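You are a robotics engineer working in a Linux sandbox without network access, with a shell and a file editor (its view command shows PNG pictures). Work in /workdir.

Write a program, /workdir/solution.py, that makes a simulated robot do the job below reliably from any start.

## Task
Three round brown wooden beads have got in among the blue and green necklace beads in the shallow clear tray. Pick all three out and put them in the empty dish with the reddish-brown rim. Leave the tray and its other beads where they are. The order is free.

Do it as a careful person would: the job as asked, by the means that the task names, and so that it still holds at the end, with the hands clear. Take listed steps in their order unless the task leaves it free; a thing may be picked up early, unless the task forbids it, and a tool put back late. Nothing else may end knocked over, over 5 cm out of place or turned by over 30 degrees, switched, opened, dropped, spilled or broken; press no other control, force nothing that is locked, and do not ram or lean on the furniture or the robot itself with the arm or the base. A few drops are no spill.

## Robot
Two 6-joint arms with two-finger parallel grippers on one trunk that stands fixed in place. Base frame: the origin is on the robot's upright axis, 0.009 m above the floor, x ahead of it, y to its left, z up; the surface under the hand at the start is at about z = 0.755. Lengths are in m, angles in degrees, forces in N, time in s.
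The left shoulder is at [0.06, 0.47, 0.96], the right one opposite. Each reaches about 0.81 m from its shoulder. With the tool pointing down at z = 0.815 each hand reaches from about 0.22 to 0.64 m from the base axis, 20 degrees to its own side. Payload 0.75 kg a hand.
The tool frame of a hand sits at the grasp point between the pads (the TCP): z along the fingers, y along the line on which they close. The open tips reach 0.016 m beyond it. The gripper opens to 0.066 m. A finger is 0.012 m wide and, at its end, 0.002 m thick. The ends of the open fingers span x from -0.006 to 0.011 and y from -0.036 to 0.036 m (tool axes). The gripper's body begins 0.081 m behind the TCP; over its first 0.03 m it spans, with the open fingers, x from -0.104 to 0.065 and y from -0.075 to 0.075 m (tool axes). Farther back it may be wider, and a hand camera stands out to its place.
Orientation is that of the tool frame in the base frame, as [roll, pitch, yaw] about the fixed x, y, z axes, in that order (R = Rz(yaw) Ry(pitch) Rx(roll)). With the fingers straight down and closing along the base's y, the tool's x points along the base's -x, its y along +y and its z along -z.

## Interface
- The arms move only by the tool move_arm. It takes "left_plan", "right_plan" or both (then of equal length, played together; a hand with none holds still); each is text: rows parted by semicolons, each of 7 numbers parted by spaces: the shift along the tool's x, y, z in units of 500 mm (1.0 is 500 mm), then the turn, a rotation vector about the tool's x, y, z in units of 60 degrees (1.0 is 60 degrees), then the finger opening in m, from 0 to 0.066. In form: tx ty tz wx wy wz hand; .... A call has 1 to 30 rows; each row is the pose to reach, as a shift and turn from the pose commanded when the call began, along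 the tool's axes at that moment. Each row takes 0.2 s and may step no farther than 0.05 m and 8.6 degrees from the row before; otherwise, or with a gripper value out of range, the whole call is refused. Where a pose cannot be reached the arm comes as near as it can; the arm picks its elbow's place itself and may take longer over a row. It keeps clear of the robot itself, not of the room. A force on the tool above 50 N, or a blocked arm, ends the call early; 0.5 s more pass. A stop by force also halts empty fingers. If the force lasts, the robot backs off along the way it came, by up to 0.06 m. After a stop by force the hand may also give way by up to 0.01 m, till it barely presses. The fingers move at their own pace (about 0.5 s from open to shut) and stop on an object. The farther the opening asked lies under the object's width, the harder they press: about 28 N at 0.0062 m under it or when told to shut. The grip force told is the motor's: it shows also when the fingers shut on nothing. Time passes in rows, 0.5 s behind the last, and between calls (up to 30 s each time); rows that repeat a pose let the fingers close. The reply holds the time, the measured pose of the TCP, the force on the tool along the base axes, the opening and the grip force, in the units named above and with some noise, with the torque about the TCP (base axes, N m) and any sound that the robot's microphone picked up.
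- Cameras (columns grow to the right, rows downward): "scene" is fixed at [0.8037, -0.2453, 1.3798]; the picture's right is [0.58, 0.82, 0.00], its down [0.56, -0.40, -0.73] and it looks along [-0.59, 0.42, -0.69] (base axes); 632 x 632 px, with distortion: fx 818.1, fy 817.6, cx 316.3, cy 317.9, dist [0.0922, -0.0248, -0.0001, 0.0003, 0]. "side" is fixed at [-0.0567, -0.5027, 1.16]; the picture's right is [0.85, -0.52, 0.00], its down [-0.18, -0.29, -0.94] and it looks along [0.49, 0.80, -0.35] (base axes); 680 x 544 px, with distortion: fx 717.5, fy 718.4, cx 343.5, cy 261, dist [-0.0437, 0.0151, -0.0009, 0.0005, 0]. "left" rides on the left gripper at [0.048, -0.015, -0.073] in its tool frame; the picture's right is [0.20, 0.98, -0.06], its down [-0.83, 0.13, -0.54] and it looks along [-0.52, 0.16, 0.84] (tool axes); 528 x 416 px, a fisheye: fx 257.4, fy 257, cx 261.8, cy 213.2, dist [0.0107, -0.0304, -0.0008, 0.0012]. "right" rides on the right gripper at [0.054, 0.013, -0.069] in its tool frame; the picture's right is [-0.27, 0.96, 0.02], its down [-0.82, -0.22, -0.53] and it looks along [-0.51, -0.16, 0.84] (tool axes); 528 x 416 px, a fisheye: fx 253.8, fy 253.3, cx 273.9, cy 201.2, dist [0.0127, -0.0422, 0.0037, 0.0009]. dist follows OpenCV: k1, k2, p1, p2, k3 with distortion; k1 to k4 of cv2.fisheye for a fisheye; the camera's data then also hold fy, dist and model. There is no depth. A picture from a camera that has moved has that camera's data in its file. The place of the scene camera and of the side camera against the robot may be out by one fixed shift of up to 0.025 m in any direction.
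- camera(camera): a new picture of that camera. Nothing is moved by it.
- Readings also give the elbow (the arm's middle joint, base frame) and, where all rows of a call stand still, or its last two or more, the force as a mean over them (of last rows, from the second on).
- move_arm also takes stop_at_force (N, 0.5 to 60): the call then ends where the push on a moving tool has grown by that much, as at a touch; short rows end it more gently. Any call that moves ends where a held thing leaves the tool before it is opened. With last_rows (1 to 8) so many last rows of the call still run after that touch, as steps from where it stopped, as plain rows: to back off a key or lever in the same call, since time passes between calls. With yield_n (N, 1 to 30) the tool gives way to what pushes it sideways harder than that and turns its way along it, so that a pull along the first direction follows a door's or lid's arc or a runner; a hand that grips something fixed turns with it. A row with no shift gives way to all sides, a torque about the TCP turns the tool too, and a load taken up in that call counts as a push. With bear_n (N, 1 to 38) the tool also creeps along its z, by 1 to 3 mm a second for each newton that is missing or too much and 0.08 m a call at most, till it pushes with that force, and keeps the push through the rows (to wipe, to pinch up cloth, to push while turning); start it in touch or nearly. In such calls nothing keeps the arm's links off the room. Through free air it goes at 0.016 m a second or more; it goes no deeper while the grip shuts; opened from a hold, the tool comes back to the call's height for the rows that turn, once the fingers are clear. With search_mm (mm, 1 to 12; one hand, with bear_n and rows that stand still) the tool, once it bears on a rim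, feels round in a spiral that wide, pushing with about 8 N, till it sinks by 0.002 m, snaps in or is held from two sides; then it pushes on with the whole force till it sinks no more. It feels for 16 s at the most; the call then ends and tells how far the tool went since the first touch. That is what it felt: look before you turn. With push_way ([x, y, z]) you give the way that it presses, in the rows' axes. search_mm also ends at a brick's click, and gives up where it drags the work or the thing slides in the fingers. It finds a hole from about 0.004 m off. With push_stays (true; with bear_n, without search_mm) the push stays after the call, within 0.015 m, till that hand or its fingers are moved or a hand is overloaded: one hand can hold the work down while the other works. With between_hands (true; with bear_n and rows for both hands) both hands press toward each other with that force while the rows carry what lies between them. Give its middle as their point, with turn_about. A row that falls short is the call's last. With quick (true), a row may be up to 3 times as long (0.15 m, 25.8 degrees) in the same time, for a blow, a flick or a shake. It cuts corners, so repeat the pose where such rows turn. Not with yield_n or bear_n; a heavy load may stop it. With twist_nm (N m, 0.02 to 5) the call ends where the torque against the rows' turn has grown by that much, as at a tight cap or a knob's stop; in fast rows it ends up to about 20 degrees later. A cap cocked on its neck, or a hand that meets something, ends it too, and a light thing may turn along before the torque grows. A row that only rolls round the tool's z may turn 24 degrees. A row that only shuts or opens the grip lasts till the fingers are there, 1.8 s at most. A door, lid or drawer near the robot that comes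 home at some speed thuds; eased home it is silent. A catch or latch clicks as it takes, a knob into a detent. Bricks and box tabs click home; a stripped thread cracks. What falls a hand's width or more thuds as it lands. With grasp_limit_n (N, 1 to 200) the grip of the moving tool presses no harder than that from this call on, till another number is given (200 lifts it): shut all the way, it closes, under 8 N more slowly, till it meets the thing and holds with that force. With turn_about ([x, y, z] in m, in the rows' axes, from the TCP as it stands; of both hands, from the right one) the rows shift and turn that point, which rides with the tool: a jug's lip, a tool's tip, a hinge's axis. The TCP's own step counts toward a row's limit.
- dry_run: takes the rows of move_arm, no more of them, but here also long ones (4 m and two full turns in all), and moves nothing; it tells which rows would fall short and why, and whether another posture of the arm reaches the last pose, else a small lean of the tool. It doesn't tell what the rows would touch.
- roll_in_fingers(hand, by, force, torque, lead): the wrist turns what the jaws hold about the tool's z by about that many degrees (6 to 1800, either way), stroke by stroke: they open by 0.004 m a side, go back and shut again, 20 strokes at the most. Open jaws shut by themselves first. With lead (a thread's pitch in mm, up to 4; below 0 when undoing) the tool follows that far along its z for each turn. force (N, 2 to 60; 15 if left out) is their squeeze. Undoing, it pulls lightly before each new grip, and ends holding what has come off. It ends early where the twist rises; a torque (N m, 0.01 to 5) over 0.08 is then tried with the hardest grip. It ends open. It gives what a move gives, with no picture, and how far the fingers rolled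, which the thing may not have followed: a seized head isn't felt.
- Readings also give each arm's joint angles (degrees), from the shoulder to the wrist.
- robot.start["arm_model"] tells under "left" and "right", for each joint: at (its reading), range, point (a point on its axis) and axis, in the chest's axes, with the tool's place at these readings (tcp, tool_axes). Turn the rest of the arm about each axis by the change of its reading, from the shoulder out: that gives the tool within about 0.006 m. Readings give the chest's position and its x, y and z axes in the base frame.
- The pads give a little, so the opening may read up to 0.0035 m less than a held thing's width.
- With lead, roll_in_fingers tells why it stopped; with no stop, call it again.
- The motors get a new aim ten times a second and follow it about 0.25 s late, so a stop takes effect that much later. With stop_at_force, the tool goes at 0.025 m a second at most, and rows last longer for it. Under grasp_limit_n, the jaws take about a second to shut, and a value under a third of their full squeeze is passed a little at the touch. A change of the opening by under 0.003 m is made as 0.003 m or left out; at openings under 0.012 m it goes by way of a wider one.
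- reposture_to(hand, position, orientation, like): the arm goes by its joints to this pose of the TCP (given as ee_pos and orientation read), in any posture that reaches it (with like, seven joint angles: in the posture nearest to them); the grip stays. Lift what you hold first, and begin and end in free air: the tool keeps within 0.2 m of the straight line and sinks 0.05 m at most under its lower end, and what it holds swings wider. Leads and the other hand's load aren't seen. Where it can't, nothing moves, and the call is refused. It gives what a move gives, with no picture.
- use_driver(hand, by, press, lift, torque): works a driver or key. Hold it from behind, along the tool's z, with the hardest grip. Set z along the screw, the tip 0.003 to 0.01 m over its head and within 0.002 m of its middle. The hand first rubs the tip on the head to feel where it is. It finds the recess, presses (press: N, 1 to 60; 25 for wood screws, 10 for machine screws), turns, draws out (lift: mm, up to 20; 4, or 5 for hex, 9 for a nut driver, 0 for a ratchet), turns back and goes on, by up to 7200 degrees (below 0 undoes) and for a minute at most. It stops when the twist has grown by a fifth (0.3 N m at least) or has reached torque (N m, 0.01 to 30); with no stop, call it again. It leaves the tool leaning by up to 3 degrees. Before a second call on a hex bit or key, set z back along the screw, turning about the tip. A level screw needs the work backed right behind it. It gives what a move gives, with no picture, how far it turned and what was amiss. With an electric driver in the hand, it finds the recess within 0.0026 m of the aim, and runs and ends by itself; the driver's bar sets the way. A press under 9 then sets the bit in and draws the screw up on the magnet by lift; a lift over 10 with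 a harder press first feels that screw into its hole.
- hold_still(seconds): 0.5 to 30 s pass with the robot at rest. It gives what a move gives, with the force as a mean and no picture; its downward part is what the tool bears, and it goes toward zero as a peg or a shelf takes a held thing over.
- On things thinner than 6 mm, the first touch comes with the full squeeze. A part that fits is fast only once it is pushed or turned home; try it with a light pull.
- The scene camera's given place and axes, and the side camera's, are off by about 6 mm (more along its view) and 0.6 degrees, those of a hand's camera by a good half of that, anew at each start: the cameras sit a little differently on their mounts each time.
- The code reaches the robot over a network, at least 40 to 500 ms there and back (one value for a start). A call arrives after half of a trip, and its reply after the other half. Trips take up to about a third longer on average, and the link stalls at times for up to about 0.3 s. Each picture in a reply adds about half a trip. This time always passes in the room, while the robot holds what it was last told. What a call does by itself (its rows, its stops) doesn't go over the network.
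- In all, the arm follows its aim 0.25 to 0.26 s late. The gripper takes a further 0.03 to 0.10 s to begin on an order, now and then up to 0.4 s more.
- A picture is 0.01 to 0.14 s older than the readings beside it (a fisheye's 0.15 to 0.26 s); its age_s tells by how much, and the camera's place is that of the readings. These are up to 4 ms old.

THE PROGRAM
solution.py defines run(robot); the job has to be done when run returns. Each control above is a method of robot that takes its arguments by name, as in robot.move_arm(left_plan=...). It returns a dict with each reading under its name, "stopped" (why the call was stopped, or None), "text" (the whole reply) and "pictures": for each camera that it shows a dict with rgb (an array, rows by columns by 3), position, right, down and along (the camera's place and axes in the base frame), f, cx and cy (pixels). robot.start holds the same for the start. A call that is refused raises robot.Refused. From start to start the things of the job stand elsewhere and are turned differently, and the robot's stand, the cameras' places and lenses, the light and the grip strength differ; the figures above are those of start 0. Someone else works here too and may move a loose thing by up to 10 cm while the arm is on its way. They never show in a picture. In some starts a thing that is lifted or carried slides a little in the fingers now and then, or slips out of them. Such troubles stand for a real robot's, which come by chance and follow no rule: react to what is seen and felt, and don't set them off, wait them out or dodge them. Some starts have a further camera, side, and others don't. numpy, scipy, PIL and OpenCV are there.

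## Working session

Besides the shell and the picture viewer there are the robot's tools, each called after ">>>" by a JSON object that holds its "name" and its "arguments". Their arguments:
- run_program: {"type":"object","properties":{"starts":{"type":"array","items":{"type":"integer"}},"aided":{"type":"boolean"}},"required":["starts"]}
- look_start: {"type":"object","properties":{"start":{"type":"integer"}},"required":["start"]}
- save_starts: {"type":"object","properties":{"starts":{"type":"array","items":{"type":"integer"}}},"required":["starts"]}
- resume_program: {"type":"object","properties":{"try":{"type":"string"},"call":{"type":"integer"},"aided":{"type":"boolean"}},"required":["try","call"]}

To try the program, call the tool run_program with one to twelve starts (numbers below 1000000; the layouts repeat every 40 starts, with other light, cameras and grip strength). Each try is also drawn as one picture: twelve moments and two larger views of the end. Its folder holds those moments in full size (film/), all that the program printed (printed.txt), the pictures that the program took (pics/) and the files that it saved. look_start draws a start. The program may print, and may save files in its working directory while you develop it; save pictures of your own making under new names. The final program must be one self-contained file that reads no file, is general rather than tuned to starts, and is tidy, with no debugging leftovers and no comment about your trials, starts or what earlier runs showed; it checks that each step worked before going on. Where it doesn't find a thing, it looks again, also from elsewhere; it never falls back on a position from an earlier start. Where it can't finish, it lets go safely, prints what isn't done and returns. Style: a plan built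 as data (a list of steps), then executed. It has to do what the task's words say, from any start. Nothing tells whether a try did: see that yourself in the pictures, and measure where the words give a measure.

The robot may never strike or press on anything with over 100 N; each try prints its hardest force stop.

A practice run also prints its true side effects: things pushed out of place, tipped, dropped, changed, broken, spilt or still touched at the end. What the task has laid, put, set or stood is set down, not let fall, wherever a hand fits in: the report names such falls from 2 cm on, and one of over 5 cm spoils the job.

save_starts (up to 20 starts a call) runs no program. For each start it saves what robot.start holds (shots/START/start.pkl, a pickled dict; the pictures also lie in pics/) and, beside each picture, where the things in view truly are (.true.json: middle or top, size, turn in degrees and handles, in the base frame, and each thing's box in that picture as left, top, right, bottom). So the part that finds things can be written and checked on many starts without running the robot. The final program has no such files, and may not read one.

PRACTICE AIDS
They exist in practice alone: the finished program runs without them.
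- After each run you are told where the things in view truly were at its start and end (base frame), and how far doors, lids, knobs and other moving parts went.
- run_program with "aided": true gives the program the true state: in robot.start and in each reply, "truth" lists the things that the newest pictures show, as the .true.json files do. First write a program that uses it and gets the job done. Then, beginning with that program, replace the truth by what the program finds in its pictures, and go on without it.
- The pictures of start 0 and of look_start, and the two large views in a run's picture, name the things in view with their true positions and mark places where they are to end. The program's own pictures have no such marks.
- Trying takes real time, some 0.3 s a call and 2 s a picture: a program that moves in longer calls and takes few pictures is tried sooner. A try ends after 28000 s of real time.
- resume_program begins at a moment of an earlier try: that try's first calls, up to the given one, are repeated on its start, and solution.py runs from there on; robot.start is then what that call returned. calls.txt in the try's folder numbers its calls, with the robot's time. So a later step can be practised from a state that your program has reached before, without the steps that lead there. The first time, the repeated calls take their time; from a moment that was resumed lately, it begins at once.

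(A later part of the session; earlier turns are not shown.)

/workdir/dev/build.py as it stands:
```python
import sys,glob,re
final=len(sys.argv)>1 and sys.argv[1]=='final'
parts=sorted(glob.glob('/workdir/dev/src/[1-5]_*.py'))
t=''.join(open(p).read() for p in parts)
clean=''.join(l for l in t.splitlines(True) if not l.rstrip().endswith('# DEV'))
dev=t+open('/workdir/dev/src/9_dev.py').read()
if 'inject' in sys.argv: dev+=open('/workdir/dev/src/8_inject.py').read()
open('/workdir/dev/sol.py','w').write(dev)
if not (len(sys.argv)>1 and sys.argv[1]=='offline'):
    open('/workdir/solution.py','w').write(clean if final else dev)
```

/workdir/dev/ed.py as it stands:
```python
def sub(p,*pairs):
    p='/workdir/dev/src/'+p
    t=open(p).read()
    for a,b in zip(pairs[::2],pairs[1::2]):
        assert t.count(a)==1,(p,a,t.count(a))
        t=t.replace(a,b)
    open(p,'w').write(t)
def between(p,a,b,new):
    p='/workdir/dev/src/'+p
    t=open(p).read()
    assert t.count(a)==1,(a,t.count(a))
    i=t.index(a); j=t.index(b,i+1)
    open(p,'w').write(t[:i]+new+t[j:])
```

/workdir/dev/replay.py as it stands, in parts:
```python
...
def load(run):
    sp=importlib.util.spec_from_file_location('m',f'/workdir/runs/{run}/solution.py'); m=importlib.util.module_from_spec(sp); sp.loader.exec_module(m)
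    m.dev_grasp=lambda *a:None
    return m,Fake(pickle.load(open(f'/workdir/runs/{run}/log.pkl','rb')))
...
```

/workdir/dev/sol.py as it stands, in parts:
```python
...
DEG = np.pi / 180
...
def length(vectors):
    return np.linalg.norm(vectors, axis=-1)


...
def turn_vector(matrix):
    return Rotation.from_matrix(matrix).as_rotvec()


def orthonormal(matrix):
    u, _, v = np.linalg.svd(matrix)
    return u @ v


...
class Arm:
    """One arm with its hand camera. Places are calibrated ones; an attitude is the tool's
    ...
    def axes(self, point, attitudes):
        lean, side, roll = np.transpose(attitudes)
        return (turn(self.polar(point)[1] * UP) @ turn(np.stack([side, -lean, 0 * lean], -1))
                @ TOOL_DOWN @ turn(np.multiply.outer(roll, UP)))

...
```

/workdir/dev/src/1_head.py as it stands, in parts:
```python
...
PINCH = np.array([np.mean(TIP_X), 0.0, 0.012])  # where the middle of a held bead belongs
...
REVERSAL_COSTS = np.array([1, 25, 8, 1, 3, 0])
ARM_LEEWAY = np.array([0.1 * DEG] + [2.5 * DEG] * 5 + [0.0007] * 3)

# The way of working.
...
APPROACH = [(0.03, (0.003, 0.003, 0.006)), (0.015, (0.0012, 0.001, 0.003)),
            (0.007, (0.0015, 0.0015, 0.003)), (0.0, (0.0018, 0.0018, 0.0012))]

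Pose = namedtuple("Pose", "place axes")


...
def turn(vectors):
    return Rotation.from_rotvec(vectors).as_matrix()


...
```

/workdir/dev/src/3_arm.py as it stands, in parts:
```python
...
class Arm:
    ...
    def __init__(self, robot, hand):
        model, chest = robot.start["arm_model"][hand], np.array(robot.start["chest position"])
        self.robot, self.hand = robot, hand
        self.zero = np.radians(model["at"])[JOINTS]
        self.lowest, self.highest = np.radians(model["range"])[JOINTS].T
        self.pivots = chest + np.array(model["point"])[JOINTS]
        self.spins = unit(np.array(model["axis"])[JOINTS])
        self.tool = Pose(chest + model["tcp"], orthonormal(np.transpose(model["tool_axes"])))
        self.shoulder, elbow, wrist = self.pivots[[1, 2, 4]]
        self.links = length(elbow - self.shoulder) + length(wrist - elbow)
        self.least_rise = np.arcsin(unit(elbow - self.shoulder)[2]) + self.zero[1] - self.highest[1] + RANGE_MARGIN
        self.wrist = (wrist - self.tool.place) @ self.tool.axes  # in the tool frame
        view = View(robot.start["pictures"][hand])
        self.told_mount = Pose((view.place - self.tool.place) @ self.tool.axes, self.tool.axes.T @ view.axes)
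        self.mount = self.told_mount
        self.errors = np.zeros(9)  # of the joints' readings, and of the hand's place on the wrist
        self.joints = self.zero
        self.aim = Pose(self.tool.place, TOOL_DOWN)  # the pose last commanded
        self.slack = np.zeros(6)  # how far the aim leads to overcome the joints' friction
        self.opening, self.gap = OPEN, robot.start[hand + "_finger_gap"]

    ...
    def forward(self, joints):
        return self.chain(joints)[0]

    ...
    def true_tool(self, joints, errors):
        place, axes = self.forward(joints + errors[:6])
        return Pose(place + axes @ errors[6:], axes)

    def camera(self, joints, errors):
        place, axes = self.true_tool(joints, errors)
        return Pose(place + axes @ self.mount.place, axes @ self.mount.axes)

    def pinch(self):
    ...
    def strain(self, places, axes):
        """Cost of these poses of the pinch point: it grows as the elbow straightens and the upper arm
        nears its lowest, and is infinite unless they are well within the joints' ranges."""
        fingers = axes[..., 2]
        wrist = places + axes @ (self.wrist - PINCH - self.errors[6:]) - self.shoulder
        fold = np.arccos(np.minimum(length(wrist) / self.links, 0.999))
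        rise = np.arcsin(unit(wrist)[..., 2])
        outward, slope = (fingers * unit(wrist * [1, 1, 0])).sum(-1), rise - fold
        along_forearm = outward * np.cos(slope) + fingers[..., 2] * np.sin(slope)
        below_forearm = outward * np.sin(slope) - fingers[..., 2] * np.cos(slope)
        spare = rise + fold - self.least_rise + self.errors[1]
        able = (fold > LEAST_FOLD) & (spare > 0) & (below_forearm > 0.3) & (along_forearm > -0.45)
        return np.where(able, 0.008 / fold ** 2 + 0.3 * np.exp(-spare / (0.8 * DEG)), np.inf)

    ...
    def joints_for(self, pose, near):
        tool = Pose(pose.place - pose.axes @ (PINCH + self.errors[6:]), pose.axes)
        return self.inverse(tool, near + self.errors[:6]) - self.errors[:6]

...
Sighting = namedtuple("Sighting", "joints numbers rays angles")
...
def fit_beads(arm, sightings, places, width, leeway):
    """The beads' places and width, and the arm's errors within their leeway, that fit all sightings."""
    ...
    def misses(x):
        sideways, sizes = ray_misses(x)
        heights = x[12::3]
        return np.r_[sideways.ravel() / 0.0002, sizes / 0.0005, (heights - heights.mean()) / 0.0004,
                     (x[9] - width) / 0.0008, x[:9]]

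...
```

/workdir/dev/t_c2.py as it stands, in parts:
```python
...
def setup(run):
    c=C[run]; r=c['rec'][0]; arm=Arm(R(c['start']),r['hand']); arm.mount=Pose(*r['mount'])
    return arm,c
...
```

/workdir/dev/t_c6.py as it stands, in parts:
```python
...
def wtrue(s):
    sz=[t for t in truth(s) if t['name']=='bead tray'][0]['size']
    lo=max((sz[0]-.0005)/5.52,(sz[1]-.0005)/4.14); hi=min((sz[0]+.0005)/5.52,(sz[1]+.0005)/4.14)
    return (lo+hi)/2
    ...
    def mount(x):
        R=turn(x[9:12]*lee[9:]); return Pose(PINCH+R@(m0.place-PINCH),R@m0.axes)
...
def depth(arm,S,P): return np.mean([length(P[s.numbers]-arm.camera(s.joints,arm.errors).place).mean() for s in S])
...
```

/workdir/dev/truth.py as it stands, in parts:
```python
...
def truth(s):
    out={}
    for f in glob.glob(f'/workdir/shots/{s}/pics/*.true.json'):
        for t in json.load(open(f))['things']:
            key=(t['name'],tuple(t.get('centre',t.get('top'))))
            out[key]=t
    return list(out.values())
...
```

```bash
cd /workdir/dev; cat jl.py; python jl.py 014_start770125 1 48 | cut -c1-200; python jl.py 014_start770125 124 150 | cut -c1-200;  python jl.py 014_start770125 372 388 | cut -c1-200
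```

```text
import pickle,types,sys
from sol import *
def joint_log(run):
    L=pickle.load(open(f'/workdir/runs/{run}/log.pkl','rb')); st=L[0][2]
    arms={h:Arm(types.SimpleNamespace(start=st),h) for h in ('left','right')}
    out=[]
    for i,(k,kw,r) in enumerate(L):
        if k=='move':
            h='left' if 'left_plan' in kw else 'right'; a=arms[h]
            rows=np.array([[float(v) for v in x.split()] for x in kw[h+'_plan'].split(';')]); a.aim=a.zero if isinstance(a.aim,Pose) else a.aim; o=a.forward(a.aim); aims=[]
            for row in rows:
                a.aim=a.inverse(Pose(o.place+o.axes@row[:3]*.5,o.axes@turn(row[3:6]*60*DEG)),a.aim); aims.append(a.aim)
            q=a.inverse(Pose(np.array(r[h+'_ee_pos']),Rotation.from_euler('xyz',r[h+'_orientation'],degrees=True).as_matrix()),np.radians(r[h+'_joint angles'])[JOINTS])
            out.append(dict(i=i,h=h,aims=np.array(aims),aim=a.aim,q=q,qc=None,gap=rows[-1,6],t=r['time_s'],f=np.array(r.get(h+'_mean force',r[h+'_contact_force'])),tq=np.array(r[h+'_ft_torque']),arm=a))
            if r['stopped']: a.aim=q
        elif k=='cam' and out and kw['camera']==out[-1]['h']:
            a=arms[kw['camera']]; v=View(r['pictures'][kw['camera']]); ax=v.axes@a.told_mount.axes.T
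            out[-1]['qc']=a.inverse(Pose(v.place-ax@a.told_mount.place,ax),out[-1]['q'])
    return out
if __name__=='__main__':
    np.set_printoptions(formatter={'float':lambda v:'%6.2f'%v},linewidth=250)
    o=joint_log(sys.argv[1]); lo,hi=int(sys.argv[2]),int(sys.argv[3])
    for p,c in zip(o,o[1:]):
        if not lo<=c['i']<=hi or p['h']!=c['h']: continue
        q0=p['q'] if p['qc'] is None else p['qc']; q1=c['q'] if c['qc'] is None else c['qc']
        print('%3d'%c['i'],'daim',(c['aim']-p['aim'])[:5]/DEG,'dq',(q1-q0)[:5]/DEG,'lead',(c['aim']-q1)/DEG,'creep',(q1-c['q'])[:5]/DEG)
  2 daim [-52.97 -39.97  44.34  -0.15  -1.49] dq [-53.84 -38.40  43.62   0.82  -1.49] lead [  1.03  -0.80   0.15  -1.01   0.23   1.12] creep [  0.00   0.00   0.00   0.00   0.00]
  5 daim [  1.11   4.06   3.76   0.53  -7.65] dq [  0.77   3.96   2.98   0.59  -7.62] lead [  0.21   0.31   0.76  -0.11  -0.42  -0.01] creep [ -0.03   0.09  -0.08   0.09  -0.07]
  7 daim [  0.17   4.35  -6.89  -0.84   4.20] dq [  0.22   4.12  -5.69  -0.66   3.64] lead [  0.16   0.53  -0.44  -0.30   0.14   0.42] creep [  0.04   0.03  -0.03  -0.07   0.01]
  9 daim [ -0.59   4.45  -0.88   0.77  -4.18] dq [ -0.28   4.96  -1.84   0.44  -3.32] lead [ -0.15   0.01   0.53   0.04  -0.72  -0.01] creep [ -0.04  -0.04   0.09   0.05  -0.10]
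 11 daim [ -8.95   0.58   2.89  23.04   0.17] dq [ -8.91   0.37   2.87  23.02  -0.24] lead [ -0.19   0.22   0.54   0.06  -0.31  -0.00] creep [  0.02  -0.01   0.10   0.02  -0.11]
 13 daim [  9.43  -0.70   0.16 -24.06  -5.55] dq [  9.01  -0.31   0.03 -23.60  -5.02] lead [  0.23  -0.17   0.68  -0.41  -0.84  -0.05] creep [  0.01   0.04  -0.02  -0.02  -0.02]
 15 daim [  9.31   0.61  -0.93 -22.97   5.47] dq [  9.36   0.39  -0.66 -22.99   4.82] lead [  0.18   0.05   0.41  -0.39  -0.18   0.21] creep [  0.05   0.16   0.02  -0.08   0.08]
 17 daim [ -9.23  -0.79  -1.79  23.84   0.27] dq [ -8.91  -0.69  -1.91  23.59   0.61] lead [ -0.14  -0.05   0.53  -0.13  -0.53  -0.10] creep [ -0.00   0.09  -0.12   0.01  -0.01]
 19 daim [ 24.68  -5.55   4.46  -1.20  -5.79] dq [ 24.38  -3.07   4.17  -1.73  -5.52] lead [  0.16  -2.53   0.81   0.40  -0.80   0.07] creep [  0.01   0.05  -0.05   0.00   0.01]
 21 daim [  2.34   2.33  -2.42   1.89   5.58] dq [  2.36   0.16  -2.22   1.88   5.13] lead [  0.15  -0.36   0.61   0.41  -0.34   0.19] creep [ -0.00   0.05   0.02   0.01  -0.09]
 23 daim [-27.86  -2.41   0.44  -0.24   1.10] dq [-27.62  -0.95  -0.10   0.42   1.47] lead [ -0.09  -1.82   1.16  -0.25  -0.71  -0.04] creep [ -0.02   0.09  -0.16   0.07   0.08]
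 25 daim [  0.36   7.08  -1.32  -0.74  -4.52] dq [  0.11   5.09  -0.41  -0.91  -4.61] lead [  0.16   0.16   0.24  -0.07  -0.62   0.37] creep [ -0.03   0.01   0.07   0.07  -0.09]
 27 daim [  0.06  -2.63  -1.15   0.51   1.64] dq [  0.10  -0.06  -1.53   0.53   1.66] lead [  0.13  -2.41   0.62  -0.09  -0.64   0.01] creep [ -0.03  -0.01   0.02   0.08  -0.06]
 29 daim [ -0.27  -0.32   1.86  -0.85  -1.33] dq [ -0.03  -0.35   2.08  -0.74  -1.72] lead [ -0.11  -2.38   0.41  -0.20  -0.25  -0.20] creep [  0.01   0.02  -0.02  -0.00  -0.01]
 31 daim [ -1.63   4.80  -1.50   7.92   1.24] dq [ -1.62   2.29  -1.21   7.80   1.01] lead [ -0.12   0.12   0.12  -0.08  -0.02  -0.18] creep [ -0.01   0.14  -0.29   0.03   0.15]
 33 daim [ -0.00   3.22  -2.09   0.27  -0.22] dq [  0.00   3.26  -2.22   0.05  -0.08] lead [ -0.13   0.08   0.25   0.14  -0.17  -0.41] creep [  0.01   0.05  -0.03   0.01  -0.04]
 35 daim [  0.49   1.52   0.07   0.01  -2.90] dq [  0.18   1.52  -0.28   0.24  -2.32] lead [  0.18   0.08   0.60  -0.09  -0.75  -0.01] creep [ -0.02  -0.08   0.19   0.04  -0.20]
 37 daim [  0.02   0.23   0.04   0.00  -0.02] dq [  0.02   0.29  -0.29  -0.02  -0.09] lead [  0.18   0.02   0.93  -0.07  -0.68   0.09] creep [  0.02   0.09  -0.13  -0.00   0.04]
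 39 daim [  0.00  -0.01   0.01  -0.00   1.00] dq [  0.05   0.16   0.09   0.00   0.46] lead [  0.12  -0.15   0.85  -0.07  -0.13  -0.23] creep [  0.02   0.02  -0.00   0.02  -0.11]
 41 daim [  0.08   0.01  -0.45  -0.98   0.38] dq [  0.02  -0.01  -0.23  -0.90   0.78] lead [  0.18  -0.13   0.63  -0.15  -0.54   0.26] creep [  0.02   0.04   0.02  -0.00  -0.09]
 43 daim [  0.14   0.20  -0.59  -0.00  -0.00] dq [  0.11   0.22  -0.58   0.03   0.10] lead [  0.21  -0.16   0.62  -0.19  -0.64   0.50] creep [ -0.00   0.15  -0.24   0.00   0.10]
 45 daim [  0.11   1.31  -1.20   0.00  -0.10] dq [  0.12   1.32  -1.35   0.00  -0.10] lead [  0.19  -0.17   0.76  -0.19  -0.65   0.09] creep [ -0.04   0.03  -0.05   0.08  -0.05]
 47 daim [  0.04   1.18  -0.92   0.01  -0.10] dq [  0.08   1.03  -0.71  -0.15  -0.03] lead [  0.15  -0.01   0.56  -0.03  -0.71  -0.54] creep [ -0.04   0.05  -0.11   0.08   0.02]
125 daim [ -1.30   9.69 -14.15   6.69  11.79] dq [ -1.06   7.52 -14.13   6.64  11.86] lead [ -0.19   1.03   0.11   0.07  -0.15  -0.27] creep [  0.03   0.05  -0.10   0.01   0.03]
127 daim [  0.52   4.30  -3.43  -0.00  -0.07] dq [  0.31   4.64  -4.09   0.02   0.33] lead [  0.01   0.68   0.77   0.05  -0.55  -0.02] creep [ -0.01   0.21  -0.43   0.02   0.22]
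129 daim [  0.06   2.78  -2.76   0.01  -0.12] dq [ -0.04   2.96  -3.24   0.06   0.57] lead [  0.11   0.50   1.25  -0.01  -1.24  -0.16] creep [  0.01   0.00   0.01   0.05  -0.05]
131 daim [  0.00   0.77  -1.28  -0.65  -0.07] dq [  0.06   0.46  -0.67  -0.54  -0.49] lead [  0.06   0.81   0.63  -0.12  -0.82   0.01] creep [  0.01  -0.04   0.12   0.03  -0.14]
133 daim [  0.07   2.10  -2.68   0.00   0.64] dq [  0.06   2.71  -3.74  -0.06   0.93] lead [  0.07   0.20   1.69  -0.06  -1.11  -0.21] creep [  0.01   0.03  -0.04   0.02  -0.03]
135 daim [ -0.00   0.56   1.09  -0.02  -2.17] dq [  0.05   0.21   0.24  -0.09  -1.31] lead [  0.01   0.54   2.54   0.01  -1.97  -0.33] creep [ -0.00   0.30  -0.63   0.01   0.31]
137 daim [  0.00   0.28   0.07   0.00  -0.35] dq [ -0.02  -0.19   0.79  -0.01  -1.10] lead [  0.03   1.01   1.82   0.02  -1.22   0.10] creep [ -0.02  -0.10   0.28   0.10  -0.26]
139 daim [  0.01   0.02   0.27  -0.00   0.02] dq [  0.07   0.05   0.62   0.08  -0.27] lead [ -0.03   0.98   1.48  -0.06  -0.92   0.05] creep [  0.03   0.02  -0.03   0.03  -0.02]
141 daim [  0.00   0.30  -1.96  -0.19   1.60] dq [ -0.04  -0.00  -1.34  -0.09   1.22] lead [  0.01   1.28   0.86  -0.16  -0.55   0.35] creep [ -0.00  -0.17   0.34   0.08  -0.26]
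143 daim [  0.00   0.44  -0.10   0.00   0.03] dq [ -0.04   0.12  -0.99  -0.03   0.55] lead [  0.05   1.60   1.75  -0.13  -1.07  -0.06] creep [  0.01   0.06  -0.06   0.06  -0.03]
145 daim [  0.03   0.66   1.13  -0.01  -1.13] dq [  0.07  -0.07   1.42   0.00  -1.45] lead [  0.02   2.33   1.46  -0.14  -0.75  -0.06] creep [  0.01   0.18  -0.35   0.05   0.15]
147 daim [  0.00   0.00   0.00   0.00   0.00] dq [ -0.00  -0.07   0.68  -0.06  -0.29] lead [  0.02   2.40   0.79  -0.08  -0.46  -0.01] creep [  0.00   0.00   0.00   0.00   0.00]
148 daim [ -0.59 -12.15   7.91   0.38   0.88] dq [ -0.43  -8.04   8.29  -0.06   0.49] lead [ -0.14  -1.72   0.40   0.36  -0.06  -0.09] creep [  0.00   0.00   0.00   0.00   0.00]
149 daim [  5.85  -1.47   1.65  -1.64  -1.87] dq [  5.47  -1.34   1.45  -1.49  -1.28] lead [  0.24  -1.84   0.60   0.22  -0.66   0.12] creep [  0.00   0.00   0.00   0.00   0.00]
150 daim [  5.74  -1.07   2.19  -0.90  -2.32] dq [  5.89  -1.66   3.54  -1.19  -3.34] lead [  0.10  -1.25  -0.75   0.51   0.36   0.07] creep [  0.00   0.00   0.00   0.00   0.00]
373 daim [  0.02  -0.91   2.08   0.78   0.69] dq [  0.03  -0.35   2.58   0.58   0.33] lead [  0.07  -1.33  -0.22   0.39  -0.23  -0.37] creep [ -0.03   0.06  -0.09   0.12   0.01]
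375 daim [ -6.58  10.74 -15.12  13.46  16.38] dq [ -6.29   8.22 -14.99  13.55  16.05] lead [ -0.21   1.19  -0.35   0.30   0.10  -0.27] creep [ -0.02   0.20  -0.34   0.03   0.10]
377 daim [  0.00   4.62  -4.99   0.26   1.23] dq [ -0.20   4.62  -4.98   0.20   1.31] lead [ -0.01   1.19  -0.36   0.36   0.01   0.16] creep [ -0.01  -0.05   0.14   0.03  -0.15]
379 daim [  0.59   4.45  -6.06  -0.00   1.14] dq [  0.46   3.84  -4.77   0.01   0.46] lead [  0.11   1.80  -1.65   0.35   0.69   0.06] creep [  0.01  -0.05   0.13   0.05  -0.12]
381 daim [ -0.00   0.74  -1.52  -1.30  -1.72] dq [  0.02   0.54  -3.10  -1.01  -0.82] lead [  0.09   2.00  -0.07   0.06  -0.21   0.05] creep [  0.01   0.20  -0.41  -0.02   0.12]
383 daim [  0.05   0.32   2.21  -0.03   0.29] dq [ -0.03   0.03  -0.53  -0.18   1.75] lead [  0.16   2.29   2.68   0.21  -1.67  -0.30] creep [ -0.02   0.10  -0.18   0.03   0.04]
385 daim [  0.07   0.69   0.95  -0.03  -1.80] dq [  0.13  -0.36   1.41  -0.05  -1.17] lead [  0.11   3.35   2.21   0.24  -2.31  -0.70] creep [  0.00   0.00   0.00   0.00   0.00]
386 daim [ -0.91 -11.26   5.22   0.15   2.26] dq [ -0.70  -6.97   7.77   0.27  -0.18] lead [ -0.10  -0.94  -0.34   0.11   0.13  -0.05] creep [  0.00   0.00   0.00   0.00   0.00]
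387 daim [  6.72 -12.60  16.47 -13.43 -11.62] dq [  6.32 -12.19  15.39 -13.28 -10.88] lead [  0.30  -1.35   0.74  -0.04  -0.60   0.31] creep [ -0.02   0.02   0.03   0.06  -0.04]
```

View /workdir/runs/014_start770125/film.png

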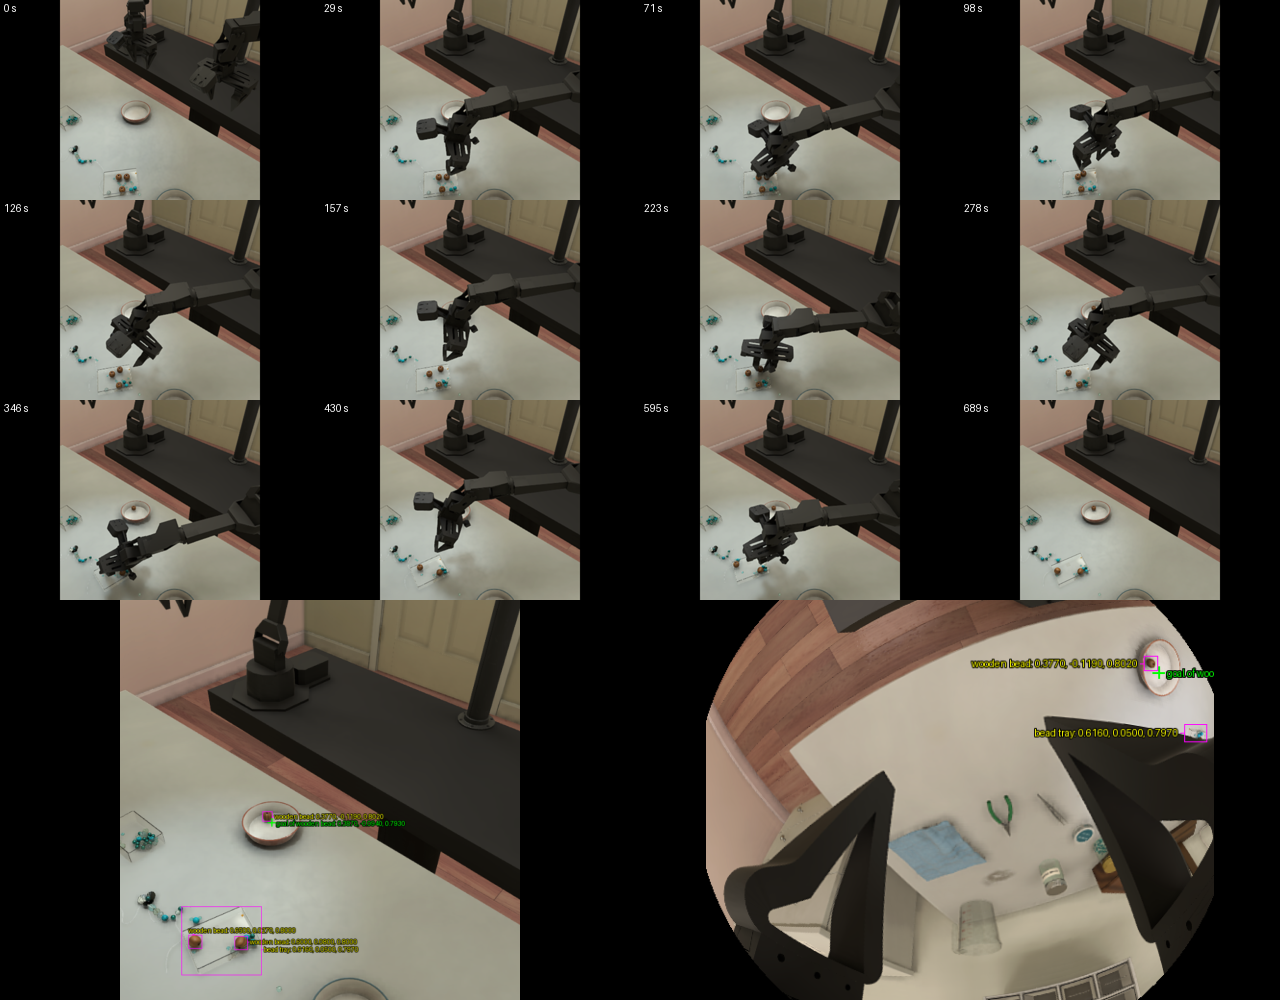

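```bash
cd /workdir/dev; cat > t_creep.py <<'E'
from jl import *
import glob,os
for d in sorted(glob.glob('/workdir/runs/01[1-4]_start*')):
    run=os.path.basename(d); L=pickle.load(open(d+'/log.pkl','rb')); st=L[0][2]
    arms={h:Arm(types.SimpleNamespace(start=st),h) for h in ('left','right')}; E=[];A=[];T=[];G=[];F=[]
    for (k0,kw0,r0),(k,kw,r) in zip(L[1:],L[2:]):
        if k=='cam' and k0=='move' and kw['camera']+'_plan' in kw0:
            h=kw['camera']; a=arms[h]; p=r['pictures'][h]; ax=orthonormal(np.array([p[k] for k in('right','down','along')]).T)@a.told_mount.axes.T
            R0=Rotation.from_euler('xyz',r0[h+'_orientation'],degrees=True).as_matrix()
            E.append(np.array(p['position'])-ax@a.told_mount.place-r0[h+'_ee_pos']); A.append(turn_vector(R0.T@ax)/DEG); G.append(p.get('age_s',0)); T.append(r.get('time_s',0)-r0['time_s'])
            F.append(r0.get(h+'_mean force',r0[h+'_contact_force']))
    print(run,(np.std(E,0)*1e3).round(2),np.std(A,0).round(3),'age %.2f dt %.2f'%(np.mean(G),np.mean(T)),np.percentile(length(F),[50,90,100]).round(0))
print(r.keys(), p.keys())
E
python t_creep.py
```

```text
011_start51 [0.23 0.16 0.16] [0.049 0.037 0.026] age 0.19 dt -118.35 [24. 34. 36.]
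011_start54 [0.15 0.16 0.12] [0.042 0.042 0.034] age 0.22 dt -118.69 [21. 29. 35.]
011_start55 [0.19 0.22 0.16] [0.04  0.042 0.028] age 0.20 dt -124.31 [11. 14. 16.]
011_start56 [0.17 0.2  0.16] [0.034 0.041 0.034] age 0.22 dt -138.44 [24. 31. 36.]
011_start59 [0.24 0.22 0.17] [0.046 0.044 0.03 ] age 0.18 dt -135.18 [20. 29. 31.]
011_start60 [0.17 0.16 0.14] [0.049 0.031 0.033] age 0.19 dt -134.98 [26. 32. 35.]
011_start62 [0.18 0.13 0.13] [0.034 0.034 0.029] age 0.19 dt -136.62 [12. 16. 16.]
011_start64 [0.32 0.24 0.49] [0.068 0.052 0.047] age 0.23 dt -1393.12 [15. 28. 33.]
011_start65 [0.14 0.17 0.18] [0.034 0.038 0.031] age 0.23 dt -128.84 [24. 32. 34.]
011_start69 [0.21 0.16 0.14] [0.051 0.038 0.03 ] age 0.17 dt -123.87 [22. 31. 33.]
012_start104 [0.15 0.15 0.16] [0.039 0.045 0.036] age 0.18 dt -126.01 [19. 28. 29.]
012_start33 [0.23 0.23 0.13] [0.064 0.042 0.031] age 0.18 dt -135.51 [15. 24. 28.]
012_start34 [0.16 0.16 0.15] [0.035 0.039 0.026] age 0.21 dt -127.10 [22. 30. 33.]
012_start36 [0.26 0.2  0.15] [0.036 0.043 0.027] age 0.18 dt -143.46 [13. 17. 18.]
012_start39 [0.14 0.22 0.17] [0.037 0.058 0.032] age 0.20 dt -137.72 [17. 29. 31.]
012_start42 [0.19 0.26 0.18] [0.057 0.041 0.031] age 0.23 dt -138.30 [26. 32. 33.]
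012_start47 [0.16 0.19 0.28] [0.06  0.071 0.032] age 0.18 dt -128.42 [25. 34. 36.]
012_start75 [0.18 0.17 0.15] [0.039 0.043 0.03 ] age 0.23 dt -129.13 [24. 31. 34.]
012_start96 [0.16 0.14 0.17] [0.035 0.037 0.033] age 0.17 dt -109.33 [25. 30. 33.]
013_start40 [0.14 0.13 0.14] [0.071 0.032 0.036] age 0.20 dt -128.15 [21. 27. 29.]
013_start43 [0.21 0.19 0.15] [0.072 0.039 0.032] age 0.19 dt -139.14 [21. 28. 31.]
013_start45 [0.16 0.16 0.15] [0.033 0.04  0.027] age 0.21 dt -121.86 [23. 30. 32.]
013_start57 [0.15 0.15 0.18] [0.035 0.033 0.029] age 0.24 dt -127.51 [12. 20. 24.]
013_start58 [0.15 0.19 0.17] [0.079 0.056 0.039] age 0.23 dt -132.53 [19. 32. 37.]
013_start61 [0.29 0.19 0.18] [0.038 0.051 0.031] age 0.17 dt -139.05 [19. 25. 27.]
013_start66 [0.22 0.22 0.15] [0.064 0.043 0.037] age 0.23 dt -140.61 [16. 24. 27.]
013_start71 [0.15 0.17 0.15] [0.036 0.031 0.028] age 0.17 dt -123.65 [25. 31. 33.]
013_start72 [0.18 0.2  0.13] [0.092 0.063 0.046] age 0.18 dt -129.30 [20. 28. 30.]
013_start77 [0.19 0.12 0.13] [0.03  0.03  0.025] age 0.23 dt -129.90 [24. 30. 32.]
013_start94 [0.17 0.14 0.17] [0.047 0.049 0.04 ] age 0.23 dt -144.23 [18. 27. 31.]
013_start99 [0.2  0.17 0.14] [0.032 0.033 0.026] age 0.22 dt -152.15 [25. 29. 31.]
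014_start1009 [0.14 0.13 0.16] [0.041 0.036 0.033] age 0.19 dt -160.97 [24. 32. 35.]
014_start150030 [0.2  0.25 0.18] [0.053 0.044 0.03 ] age 0.20 dt -125.32 [24. 34. 36.]
014_start20417 [0.15 0.17 0.17] [0.032 0.054 0.035] age 0.20 dt -119.63 [12. 21. 23.]
014_start27183 [0.22 0.2  0.2 ] [0.061 0.088 0.035] age 0.22 dt -120.86 [10. 15. 16.]
014_start314159 [0.22 0.2  0.17] [0.038 0.036 0.031] age 0.22 dt -148.94 [21. 28. 31.]
014_start333333 [0.16 0.15 0.16] [0.036 0.033 0.032] age 0.21 dt -158.83 [13. 17. 19.]
014_start4242 [0.18 0.23 0.14] [0.047 0.033 0.026] age 0.25 dt -133.00 [21. 31. 33.]
014_start517281 [0.27 0.15 0.16] [0.036 0.053 0.032] age 0.21 dt -125.19 [22. 29. 33.]
014_start68012 [0.16 0.13 0.15] [0.034 0.048 0.027] age 0.18 dt -122.36 [12. 25. 27.]
014_start770125 [0.18 0.2  0.22] [0.04  0.045 0.035] age 0.19 dt -348.36 [26. 34. 42.]
014_start8808 [0.24 0.17 0.15] [0.032 0.036 0.033] age 0.19 dt -132.50 [13. 17. 19.]
014_start912346 [0.22 0.26 0.17] [0.032 0.039 0.035] age 0.23 dt -144.79 [13. 22. 27.]
dict_keys(['stopped', 'text', 'time_s', 'left_ee_pos', 'left_orientation', 'left_contact_force', 'left_mean force', 'left_ft_torque', 'left_finger_gap', 'left_grasp_force', 'left_joint angles', 'left_elbow', 'right_ee_pos', 'right_orientation', 'right_contact_force', 'right_mean force', 'right_ft_torque', 'right_finger_gap', 'right_grasp_force', 'right_joint angles', 'right_elbow', "left joints allow a turn about the tool's z of", 'chest position', 'chest axes', 'pictures']) dict_keys(['position', 'right', 'down', 'along', 'f', 'cx', 'cy', 'fy', 'dist', 'model', 'age_s', 'rgb'])
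```

```bash
cd /workdir/dev; cat > t_miss.py <<'E'
import glob,re,sys,numpy as np
f=lambda s:np.array([float(x) for x in re.findall(r'-?\d+\.\d*',s)])
first,later,n=[],[],[]
for p in sorted(glob.glob(sys.argv[1]+'/debug.txt')):
    if '014_start770125' in p: continue
    prev=None;k=0
    for so,m in re.findall(r'standoff (\S+) miss (\[.*?\])',open(p).read()):
        m=f(m); k=k+1 if so==prev else 0; prev=so; n.append(k)
        (later if k else first).append((round(float(np.linalg.norm(m)),1),so,k,m.tolist(),p.split('/')[-2]))
print(len(first),len(later),np.bincount(n))
for l in (first,later):
    for x in sorted(l,reverse=True)[:10]: print(x)
    print()
E
python t_miss.py '/workdir/runs/01[2-4]_*'
```

```text
384 192 [384 131  37  19   3   2]
(8.0, '0.03', 0, [1.9, -1.2, 7.7], '012_start34')
(7.1, '0.03', 0, [-0.4, 4.5, 5.5], '013_start94')
(6.1, '0.015', 0, [2.1, -4.7, 3.3], '013_start58')
(5.9, '0.015', 0, [-1.4, 3.6, -4.5], '014_start68012')
(5.7, '0.03', 0, [-0.5, -4.2, 3.8], '014_start912346')
(5.6, '0.03', 0, [2.3, -3.0, 4.1], '013_start43')
(5.3, '0.03', 0, [1.3, -2.9, 4.3], '014_start68012')
(5.2, '0.03', 0, [2.0, -2.4, 4.1], '014_start20417')
(5.2, '0.03', 0, [0.4, 2.7, 4.4], '013_start66')
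(5.2, '0.007', 0, [-0.1, 2.2, 4.7], '013_start94')

(6.7, '0.015', 4, [4.0, 2.4, 4.8], '013_start77')
(6.1, '0.015', 2, [-3.9, -1.2, -4.6], '013_start77')
(5.8, '0.015', 2, [1.5, 1.3, 5.4], '012_start39')
(5.3, '0.015', 1, [-1.5, 2.1, -4.6], '014_start20417')
(4.9, '0.015', 1, [-1.1, 0.5, -4.7], '013_start43')
(4.7, '0.015', 3, [-3.1, -1.9, -2.9], '013_start77')
(4.6, '0.03', 1, [-1.6, -1.1, 4.2], '012_start34')
(4.3, '0.015', 2, [-1.3, 2.2, -3.4], '012_start33')
(4.2, '0.015', 2, [-1.0, 2.8, -2.9], '013_start58')
(4.2, '0.015', 2, [-3.6, 0.4, -2.2], '013_start43')
```

```bash
cd /workdir/dev; cat > t_miss2.py <<'E'
import glob,re,sys,numpy as np
f=lambda s:np.array([float(x) for x in re.findall(r'-?\d+\.\d*',s)])
o=[]
for p in sorted(glob.glob(sys.argv[1]+'/debug.txt')):
    prev=None
    for so,m in re.findall(r'standoff (\S+) miss (\[.*?\])',open(p).read()):
        if so==prev: o.append((round(float(s[2]),1),round(float(np.linalg.norm(s)),1),so,p.split('/')[-2]))
        else: s=0
        s=s+f(m); prev=so
for x in sorted(o,reverse=True)[:14]: print(x)
E
python t_miss2.py '/workdir/runs/01[2-4]_*'
python - <<'E'
from ed import *
sub('1_head.py','''ARM_LEEWAY = np.array([0.1 * DEG] + [2.5 * DEG] * 5 + [0.0007] * 3)
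''','''ARM_LEEWAY = np.array([1.5, 1.5, 1.5, 3, 2.5, 3, 0.25, 0.25, 0.25]) * DEG  # likely size of an arm's errors
PLACE_LEEWAY = 0.005  # and how far they are likely to displace the tool
''','''Pose = namedtuple("Pose", "place axes")
''','''MOST_SHORTFALL = 0.012  # misses along the fingers that add up to more tell of an obstacle

Pose = namedtuple("Pose", "place axes")
''','''(0.0, (0.0018, 0.0018, 0.0012))]

''','''(0.0, (0.0018, 0.0018, 0.0012))]
''')
sub('3_arm.py','''# of the joints' readings, and of the hand's place on the wrist''','''# of the joints' readings, and of the camera's turn about the pinch point''',
'''        place, axes = self.forward(joints + errors[:6])
        return Pose(place + axes @ errors[6:], axes)
''','''        return self.forward(joints + errors[:6])
''',
'''        return Pose(place + axes @ self.mount.place, axes @ self.mount.axes)
''','''        turned = axes @ turn(errors[6:])
        return Pose(place + axes @ PINCH + turned @ (self.mount.place - PINCH), turned @ self.mount.axes)
''',
'''(self.wrist - PINCH - self.errors[6:])''','''(self.wrist - PINCH)''',
'''pose.axes @ (PINCH + self.errors[6:])''','''pose.axes @ PINCH''',
'''        heights = x[12::3]
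''','''        heights, joints = x[12::3], sightings[0].joints
        displacement = arm.true_tool(joints, arm.errors + x[:9] * leeway).place - arm.forward(joints).place
''',
'''(x[9] - width) / 0.0008, x[:9]]''','''(x[9] - width) / 0.0008, displacement / PLACE_LEEWAY, x[:9]]''')
E
python build.py offline
cat > t_c7.py <<'E'
from t_c6 import *
def one(run):
    arm,c=setup(run); r0,r1=c['rec']; S0=[Sighting(*x) for x in r0['sightings']]; S1=[Sighting(*x) for x in r1['sightings']]
    P,w,arm.errors,s0=fit_beads(arm,S0,r0['places'],r0['width'],ARM_LEEWAY)
    P,w,_,s1=fit_beads(arm,S1,r1['res'][0]-r1['res'][0].mean(0)+P.mean(0),w,0)
    B=np.array([t['centre'] for t in truth(int(run.split('start')[1])) if t['name']=='wooden bead'])
    return depth(arm,S1,P)*(w/wtrue(int(run.split('start')[1]))-1)*1e3,arm.errors/DEG,(P.mean(0)-B.mean(0))*1e3,s0*1e3,s1*1e3
o=[one(r) for r in C]
for r,x in zip(C,o): print(r,'%.1f'%x[0],x[1].round(1),x[2].round(0),'%.2f %.2f'%x[3:])
print(np.mean([x[0] for x in o]),np.std([x[0] for x in o]))
E
python t_c7.py
```

```text
(14.2, 17.4, '0.0', '014_start770125')
(9.1, 12.6, '0.015', '014_start770125')
(7.7, 8.0, '0.03', '012_start34')
(6.2, 8.6, '0.0', '014_start770125')
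(6.2, 7.6, '0.0', '014_start770125')
(5.5, 7.1, '0.03', '013_start94')
(4.7, 5.2, '0.007', '013_start94')
(4.6, 5.9, '0.0', '014_start770125')
(4.2, 4.4, '0.015', '013_start40')
(4.1, 4.4, '0.007', '014_start68012')
(4.0, 4.3, '0.0', '012_start33')
(3.8, 5.7, '0.03', '014_start912346')
(3.4, 5.4, '0.015', '014_start770125')
(3.4, 3.7, '0.007', '014_start20417')
010_start10 1.2 [-1.2  0.4 -1.1  4.4  1.1 -2.1  0.2 -0.2  0. ] [-1.  3.  1.] 0.75 0.39
010_start12 0.2 [ 0.   0.3  0.3 -0.   0.4 -3.8 -0.2 -0.  -0. ] [-4.  1. -3.] 0.18 0.18
010_start18 2.7 [ 0.2  0.7 -1.2 -0.6  1.3 -1.1  0.2  0.1  0. ] [-2. -3. -0.] 0.23 0.25
010_start6 -2.1 [-0.3  1.1 -0.1  0.8  2.3  0.9 -0.2 -0.6 -0. ] [-11.   1.  -3.] 0.32 0.20
011_start51 5.0 [ 0.5  0.2 -0.3 -2.1 -2.  -5.7 -0.  -0.1 -0.1] [10. -2.  1.] 0.29 0.35
011_start54 4.2 [ 0.4 -0.3  0.5 -1.2  0.8 -0.1  0.1 -0.2 -0. ] [-4. -0.  1.] 0.16 0.19
011_start55 1.8 [-1.3  0.7  0.1  4.5 -0.5  0.4 -0.2  0.   0. ] [-2. -4. -7.] 0.18 0.10
011_start56 2.0 [-1.5  0.5 -0.3  6.  -1.8  2.5 -0.1  0.2 -0. ] [ 3. -6. -7.] 0.24 0.15
011_start59 2.4 [-0.4  0.5 -1.   1.3 -1.   1.3 -0.1  0.2  0. ] [ 6.  1. -1.] 0.29 0.26
011_start60 1.6 [-0.4  0.3  0.2  1.3 -1.6  0.2  0.1 -0.2 -0. ] [ 4. -0. -5.] 0.27 0.29
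011_start62 2.1 [ 0.4 -0.2 -0.3 -1.3 -1.4  4.4  0.1  0.1 -0. ] [8. 1. 2.] 0.18 0.13
011_start64 -0.7 [-0.6 -0.6  0.5  2.2 -0.9  2.2  0.  -0.  -0. ] [ 2. -1.  2.] 0.17 0.16
011_start65 7.7 [ 0.8  0.   0.3 -3.3 -1.1  2.7 -0.3  0.5  0.1] [ 4. -3. -0.] 0.99 0.59
011_start69 0.2 [ 0.3  0.6 -0.4 -0.9  0.8 -3.6 -0.1 -0.1  0. ] [-0.  1. -2.] 0.35 0.51
012_start104 1.2 [-0.6  0.3 -0.5  2.2 -0.7  1.4  0.   0.2 -0. ] [ 4. -3. -2.] 0.19 0.16
012_start33 0.1 [-1.   0.2  0.1  3.1 -0.5 -0.  -0.1 -0.   0. ] [ 0. -2. -2.] 0.13 0.28
012_start34 0.6 [ 1.   0.8  0.2 -3.3  0.4  0.3 -0.4 -0.5 -0. ] [-2.  6. -7.] 0.59 1.06
012_start36 1.2 [ 0.7  0.  -0.8 -2.3  3.2 -5.5  0.3  0.   0.1] [-5.  0.  2.] 0.24 0.22
012_start39 2.9 [-1.2  1.1 -1.5  4.3  3.1 -3.2  0.  -0.1 -0. ] [-5.  5. -3.] 0.36 0.46
012_start42 4.2 [ 0.8 -0.3  0.7 -3.1  0.5  1.4  0.1 -0.2 -0. ] [-4.  1.  1.] 0.36 0.33
012_start47 2.1 [-0.2 -0.1 -0.1  0.6  1.3 -1.8 -0.4 -0.3  0. ] [-5. -0.  3.] 0.21 0.20
012_start75 1.0 [ 0.6  1.2 -1.7 -2.3  1.7  1.7  0.  -0.7  0. ] [-2.  2.  0.] 0.40 0.27
012_start96 2.5 [-1.6  0.1 -0.   6.2 -1.6  0.8 -0.  -0.   0. ] [ 2. -6. -5.] 0.18 0.17
013_start40 2.8 [-0.3  1.1 -1.   1.2 -1.   1.6 -0.1 -0.2 -0. ] [ 6. -0. -5.] 0.26 0.30
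013_start43 3.2 [-0.3 -0.1 -0.1  0.8 -0.9  0.3 -0.1  0.  -0. ] [ 4. -2.  1.] 0.15 0.28
013_start45 0.9 [-0.   0.2 -0.2  0.1  2.8 -4.   0.2 -0.   0.1] [-9. -1.  1.] 0.29 0.30
013_start57 -0.5 [-1.3  1.3 -0.5  4.   2.1 -3.1 -0.1  0.1 -0. ] [-9.  3. -8.] 0.22 0.27
013_start58 2.3 [ 0.2  0.1  0.  -0.5  0.9 -3.1 -0.1 -0.3  0. ] [-4. -1.  1.] 0.28 0.18
013_start61 -1.3 [-0.3  0.5 -0.8  1.   3.  -0.5 -0.1  0.4 -0. ] [-9. -3.  1.] 0.23 0.29
013_start66 -0.6 [-0.9  0.3 -0.   3.  -0.1 -0.1 -0.1 -0.1  0. ] [-1. -2. -2.] 0.12 0.14
013_start71 4.2 [-0.3  0.2 -0.6  0.9 -1.5 -0.3  0.2  0.1  0. ] [ 8. -2.  1.] 0.23 0.35
013_start72 1.6 [-1.5  0.2  0.   4.8  1.6 -0.7 -0.3  0.1 -0. ] [-8. -3. -4.] 0.14 0.12
013_start77 0.8 [ 0.1  0.3 -0.2 -0.5  1.5  1.3 -0.  -0.3 -0. ] [-5.  1.  0.] 0.23 0.33
013_start94 1.7 [ 0.4  0.6 -0.3 -1.4  1.5 -1.4 -0.1 -0.1 -0. ] [-5.  1. -1.] 0.15 0.17
013_start99 0.2 [-0.3 -0.4 -0.3  1.2 -1.4  0.8 -0.   0.4  0. ] [7. 2. 3.] 0.25 0.37
014_start1009 -0.1 [ 0.3 -0.5  1.4 -1.3 -0.5  1.6 -0.3 -0.4 -0. ] [-5.  4. -3.] 0.81 0.63
014_start150030 2.3 [-0.1  0.4  0.3  0.5  1.6  1.6 -0.1  0.  -0. ] [-8. -0. -5.] 0.68 0.83
014_start20417 -0.7 [-1.3  1.3 -0.9  4.   2.2 -2.1 -0.1  0.  -0. ] [-8.  5. -6.] 0.26 0.14
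014_start27183 1.3 [ 0.3  0.5  0.4 -0.8  0.5 -3.3 -0.2  0.1  0. ] [-6.  0. -5.] 0.24 0.34
014_start314159 1.4 [-1.2  1.4 -0.8  4.   2.9 -2.  -0.1 -0.3  0. ] [-10.   4.  -9.] 0.61 0.35
014_start333333 2.1 [-0.1  0.3 -0.6  0.3  0.4  1.3  0.1  0.1  0. ] [ 1. -2.  1.] 0.08 0.20
014_start4242 2.3 [ 0.8 -0.1  0.3 -3.1  1.2  1.7 -0.1 -0.3  0. ] [-6.  4.  4.] 0.25 0.33
014_start517281 2.9 [-0.7 -0.4  0.7  2.6 -3.3 -1.6 -0.1 -0.   0. ] [ 8.  3. -1.] 0.20 0.31
014_start68012 0.4 [-0.  -0.  -0.   0.1  0.8 -1.  -0.1 -0.   0. ] [-3. -0.  2.] 0.17 0.21
014_start770125 2.3 [ 0.1 -1.5  2.7 -0.2  1.9 -0.2  0.1 -0.5 -0. ] [-15.   3.   4.] 0.99 0.40
014_start8808 -1.6 [ 0.1  0.1  0.1 -0.3 -0.5  2.7  0.1 -0.  -0. ] [0. 0. 1.] 0.20 0.12
014_start912346 1.7 [-0.9 -0.6  0.6  3.  -0.6 -2.  -0.   0.1 -0. ] [-0. -2.  2.] 0.10 0.12
1.5644268878764458 1.7837850947883889
```

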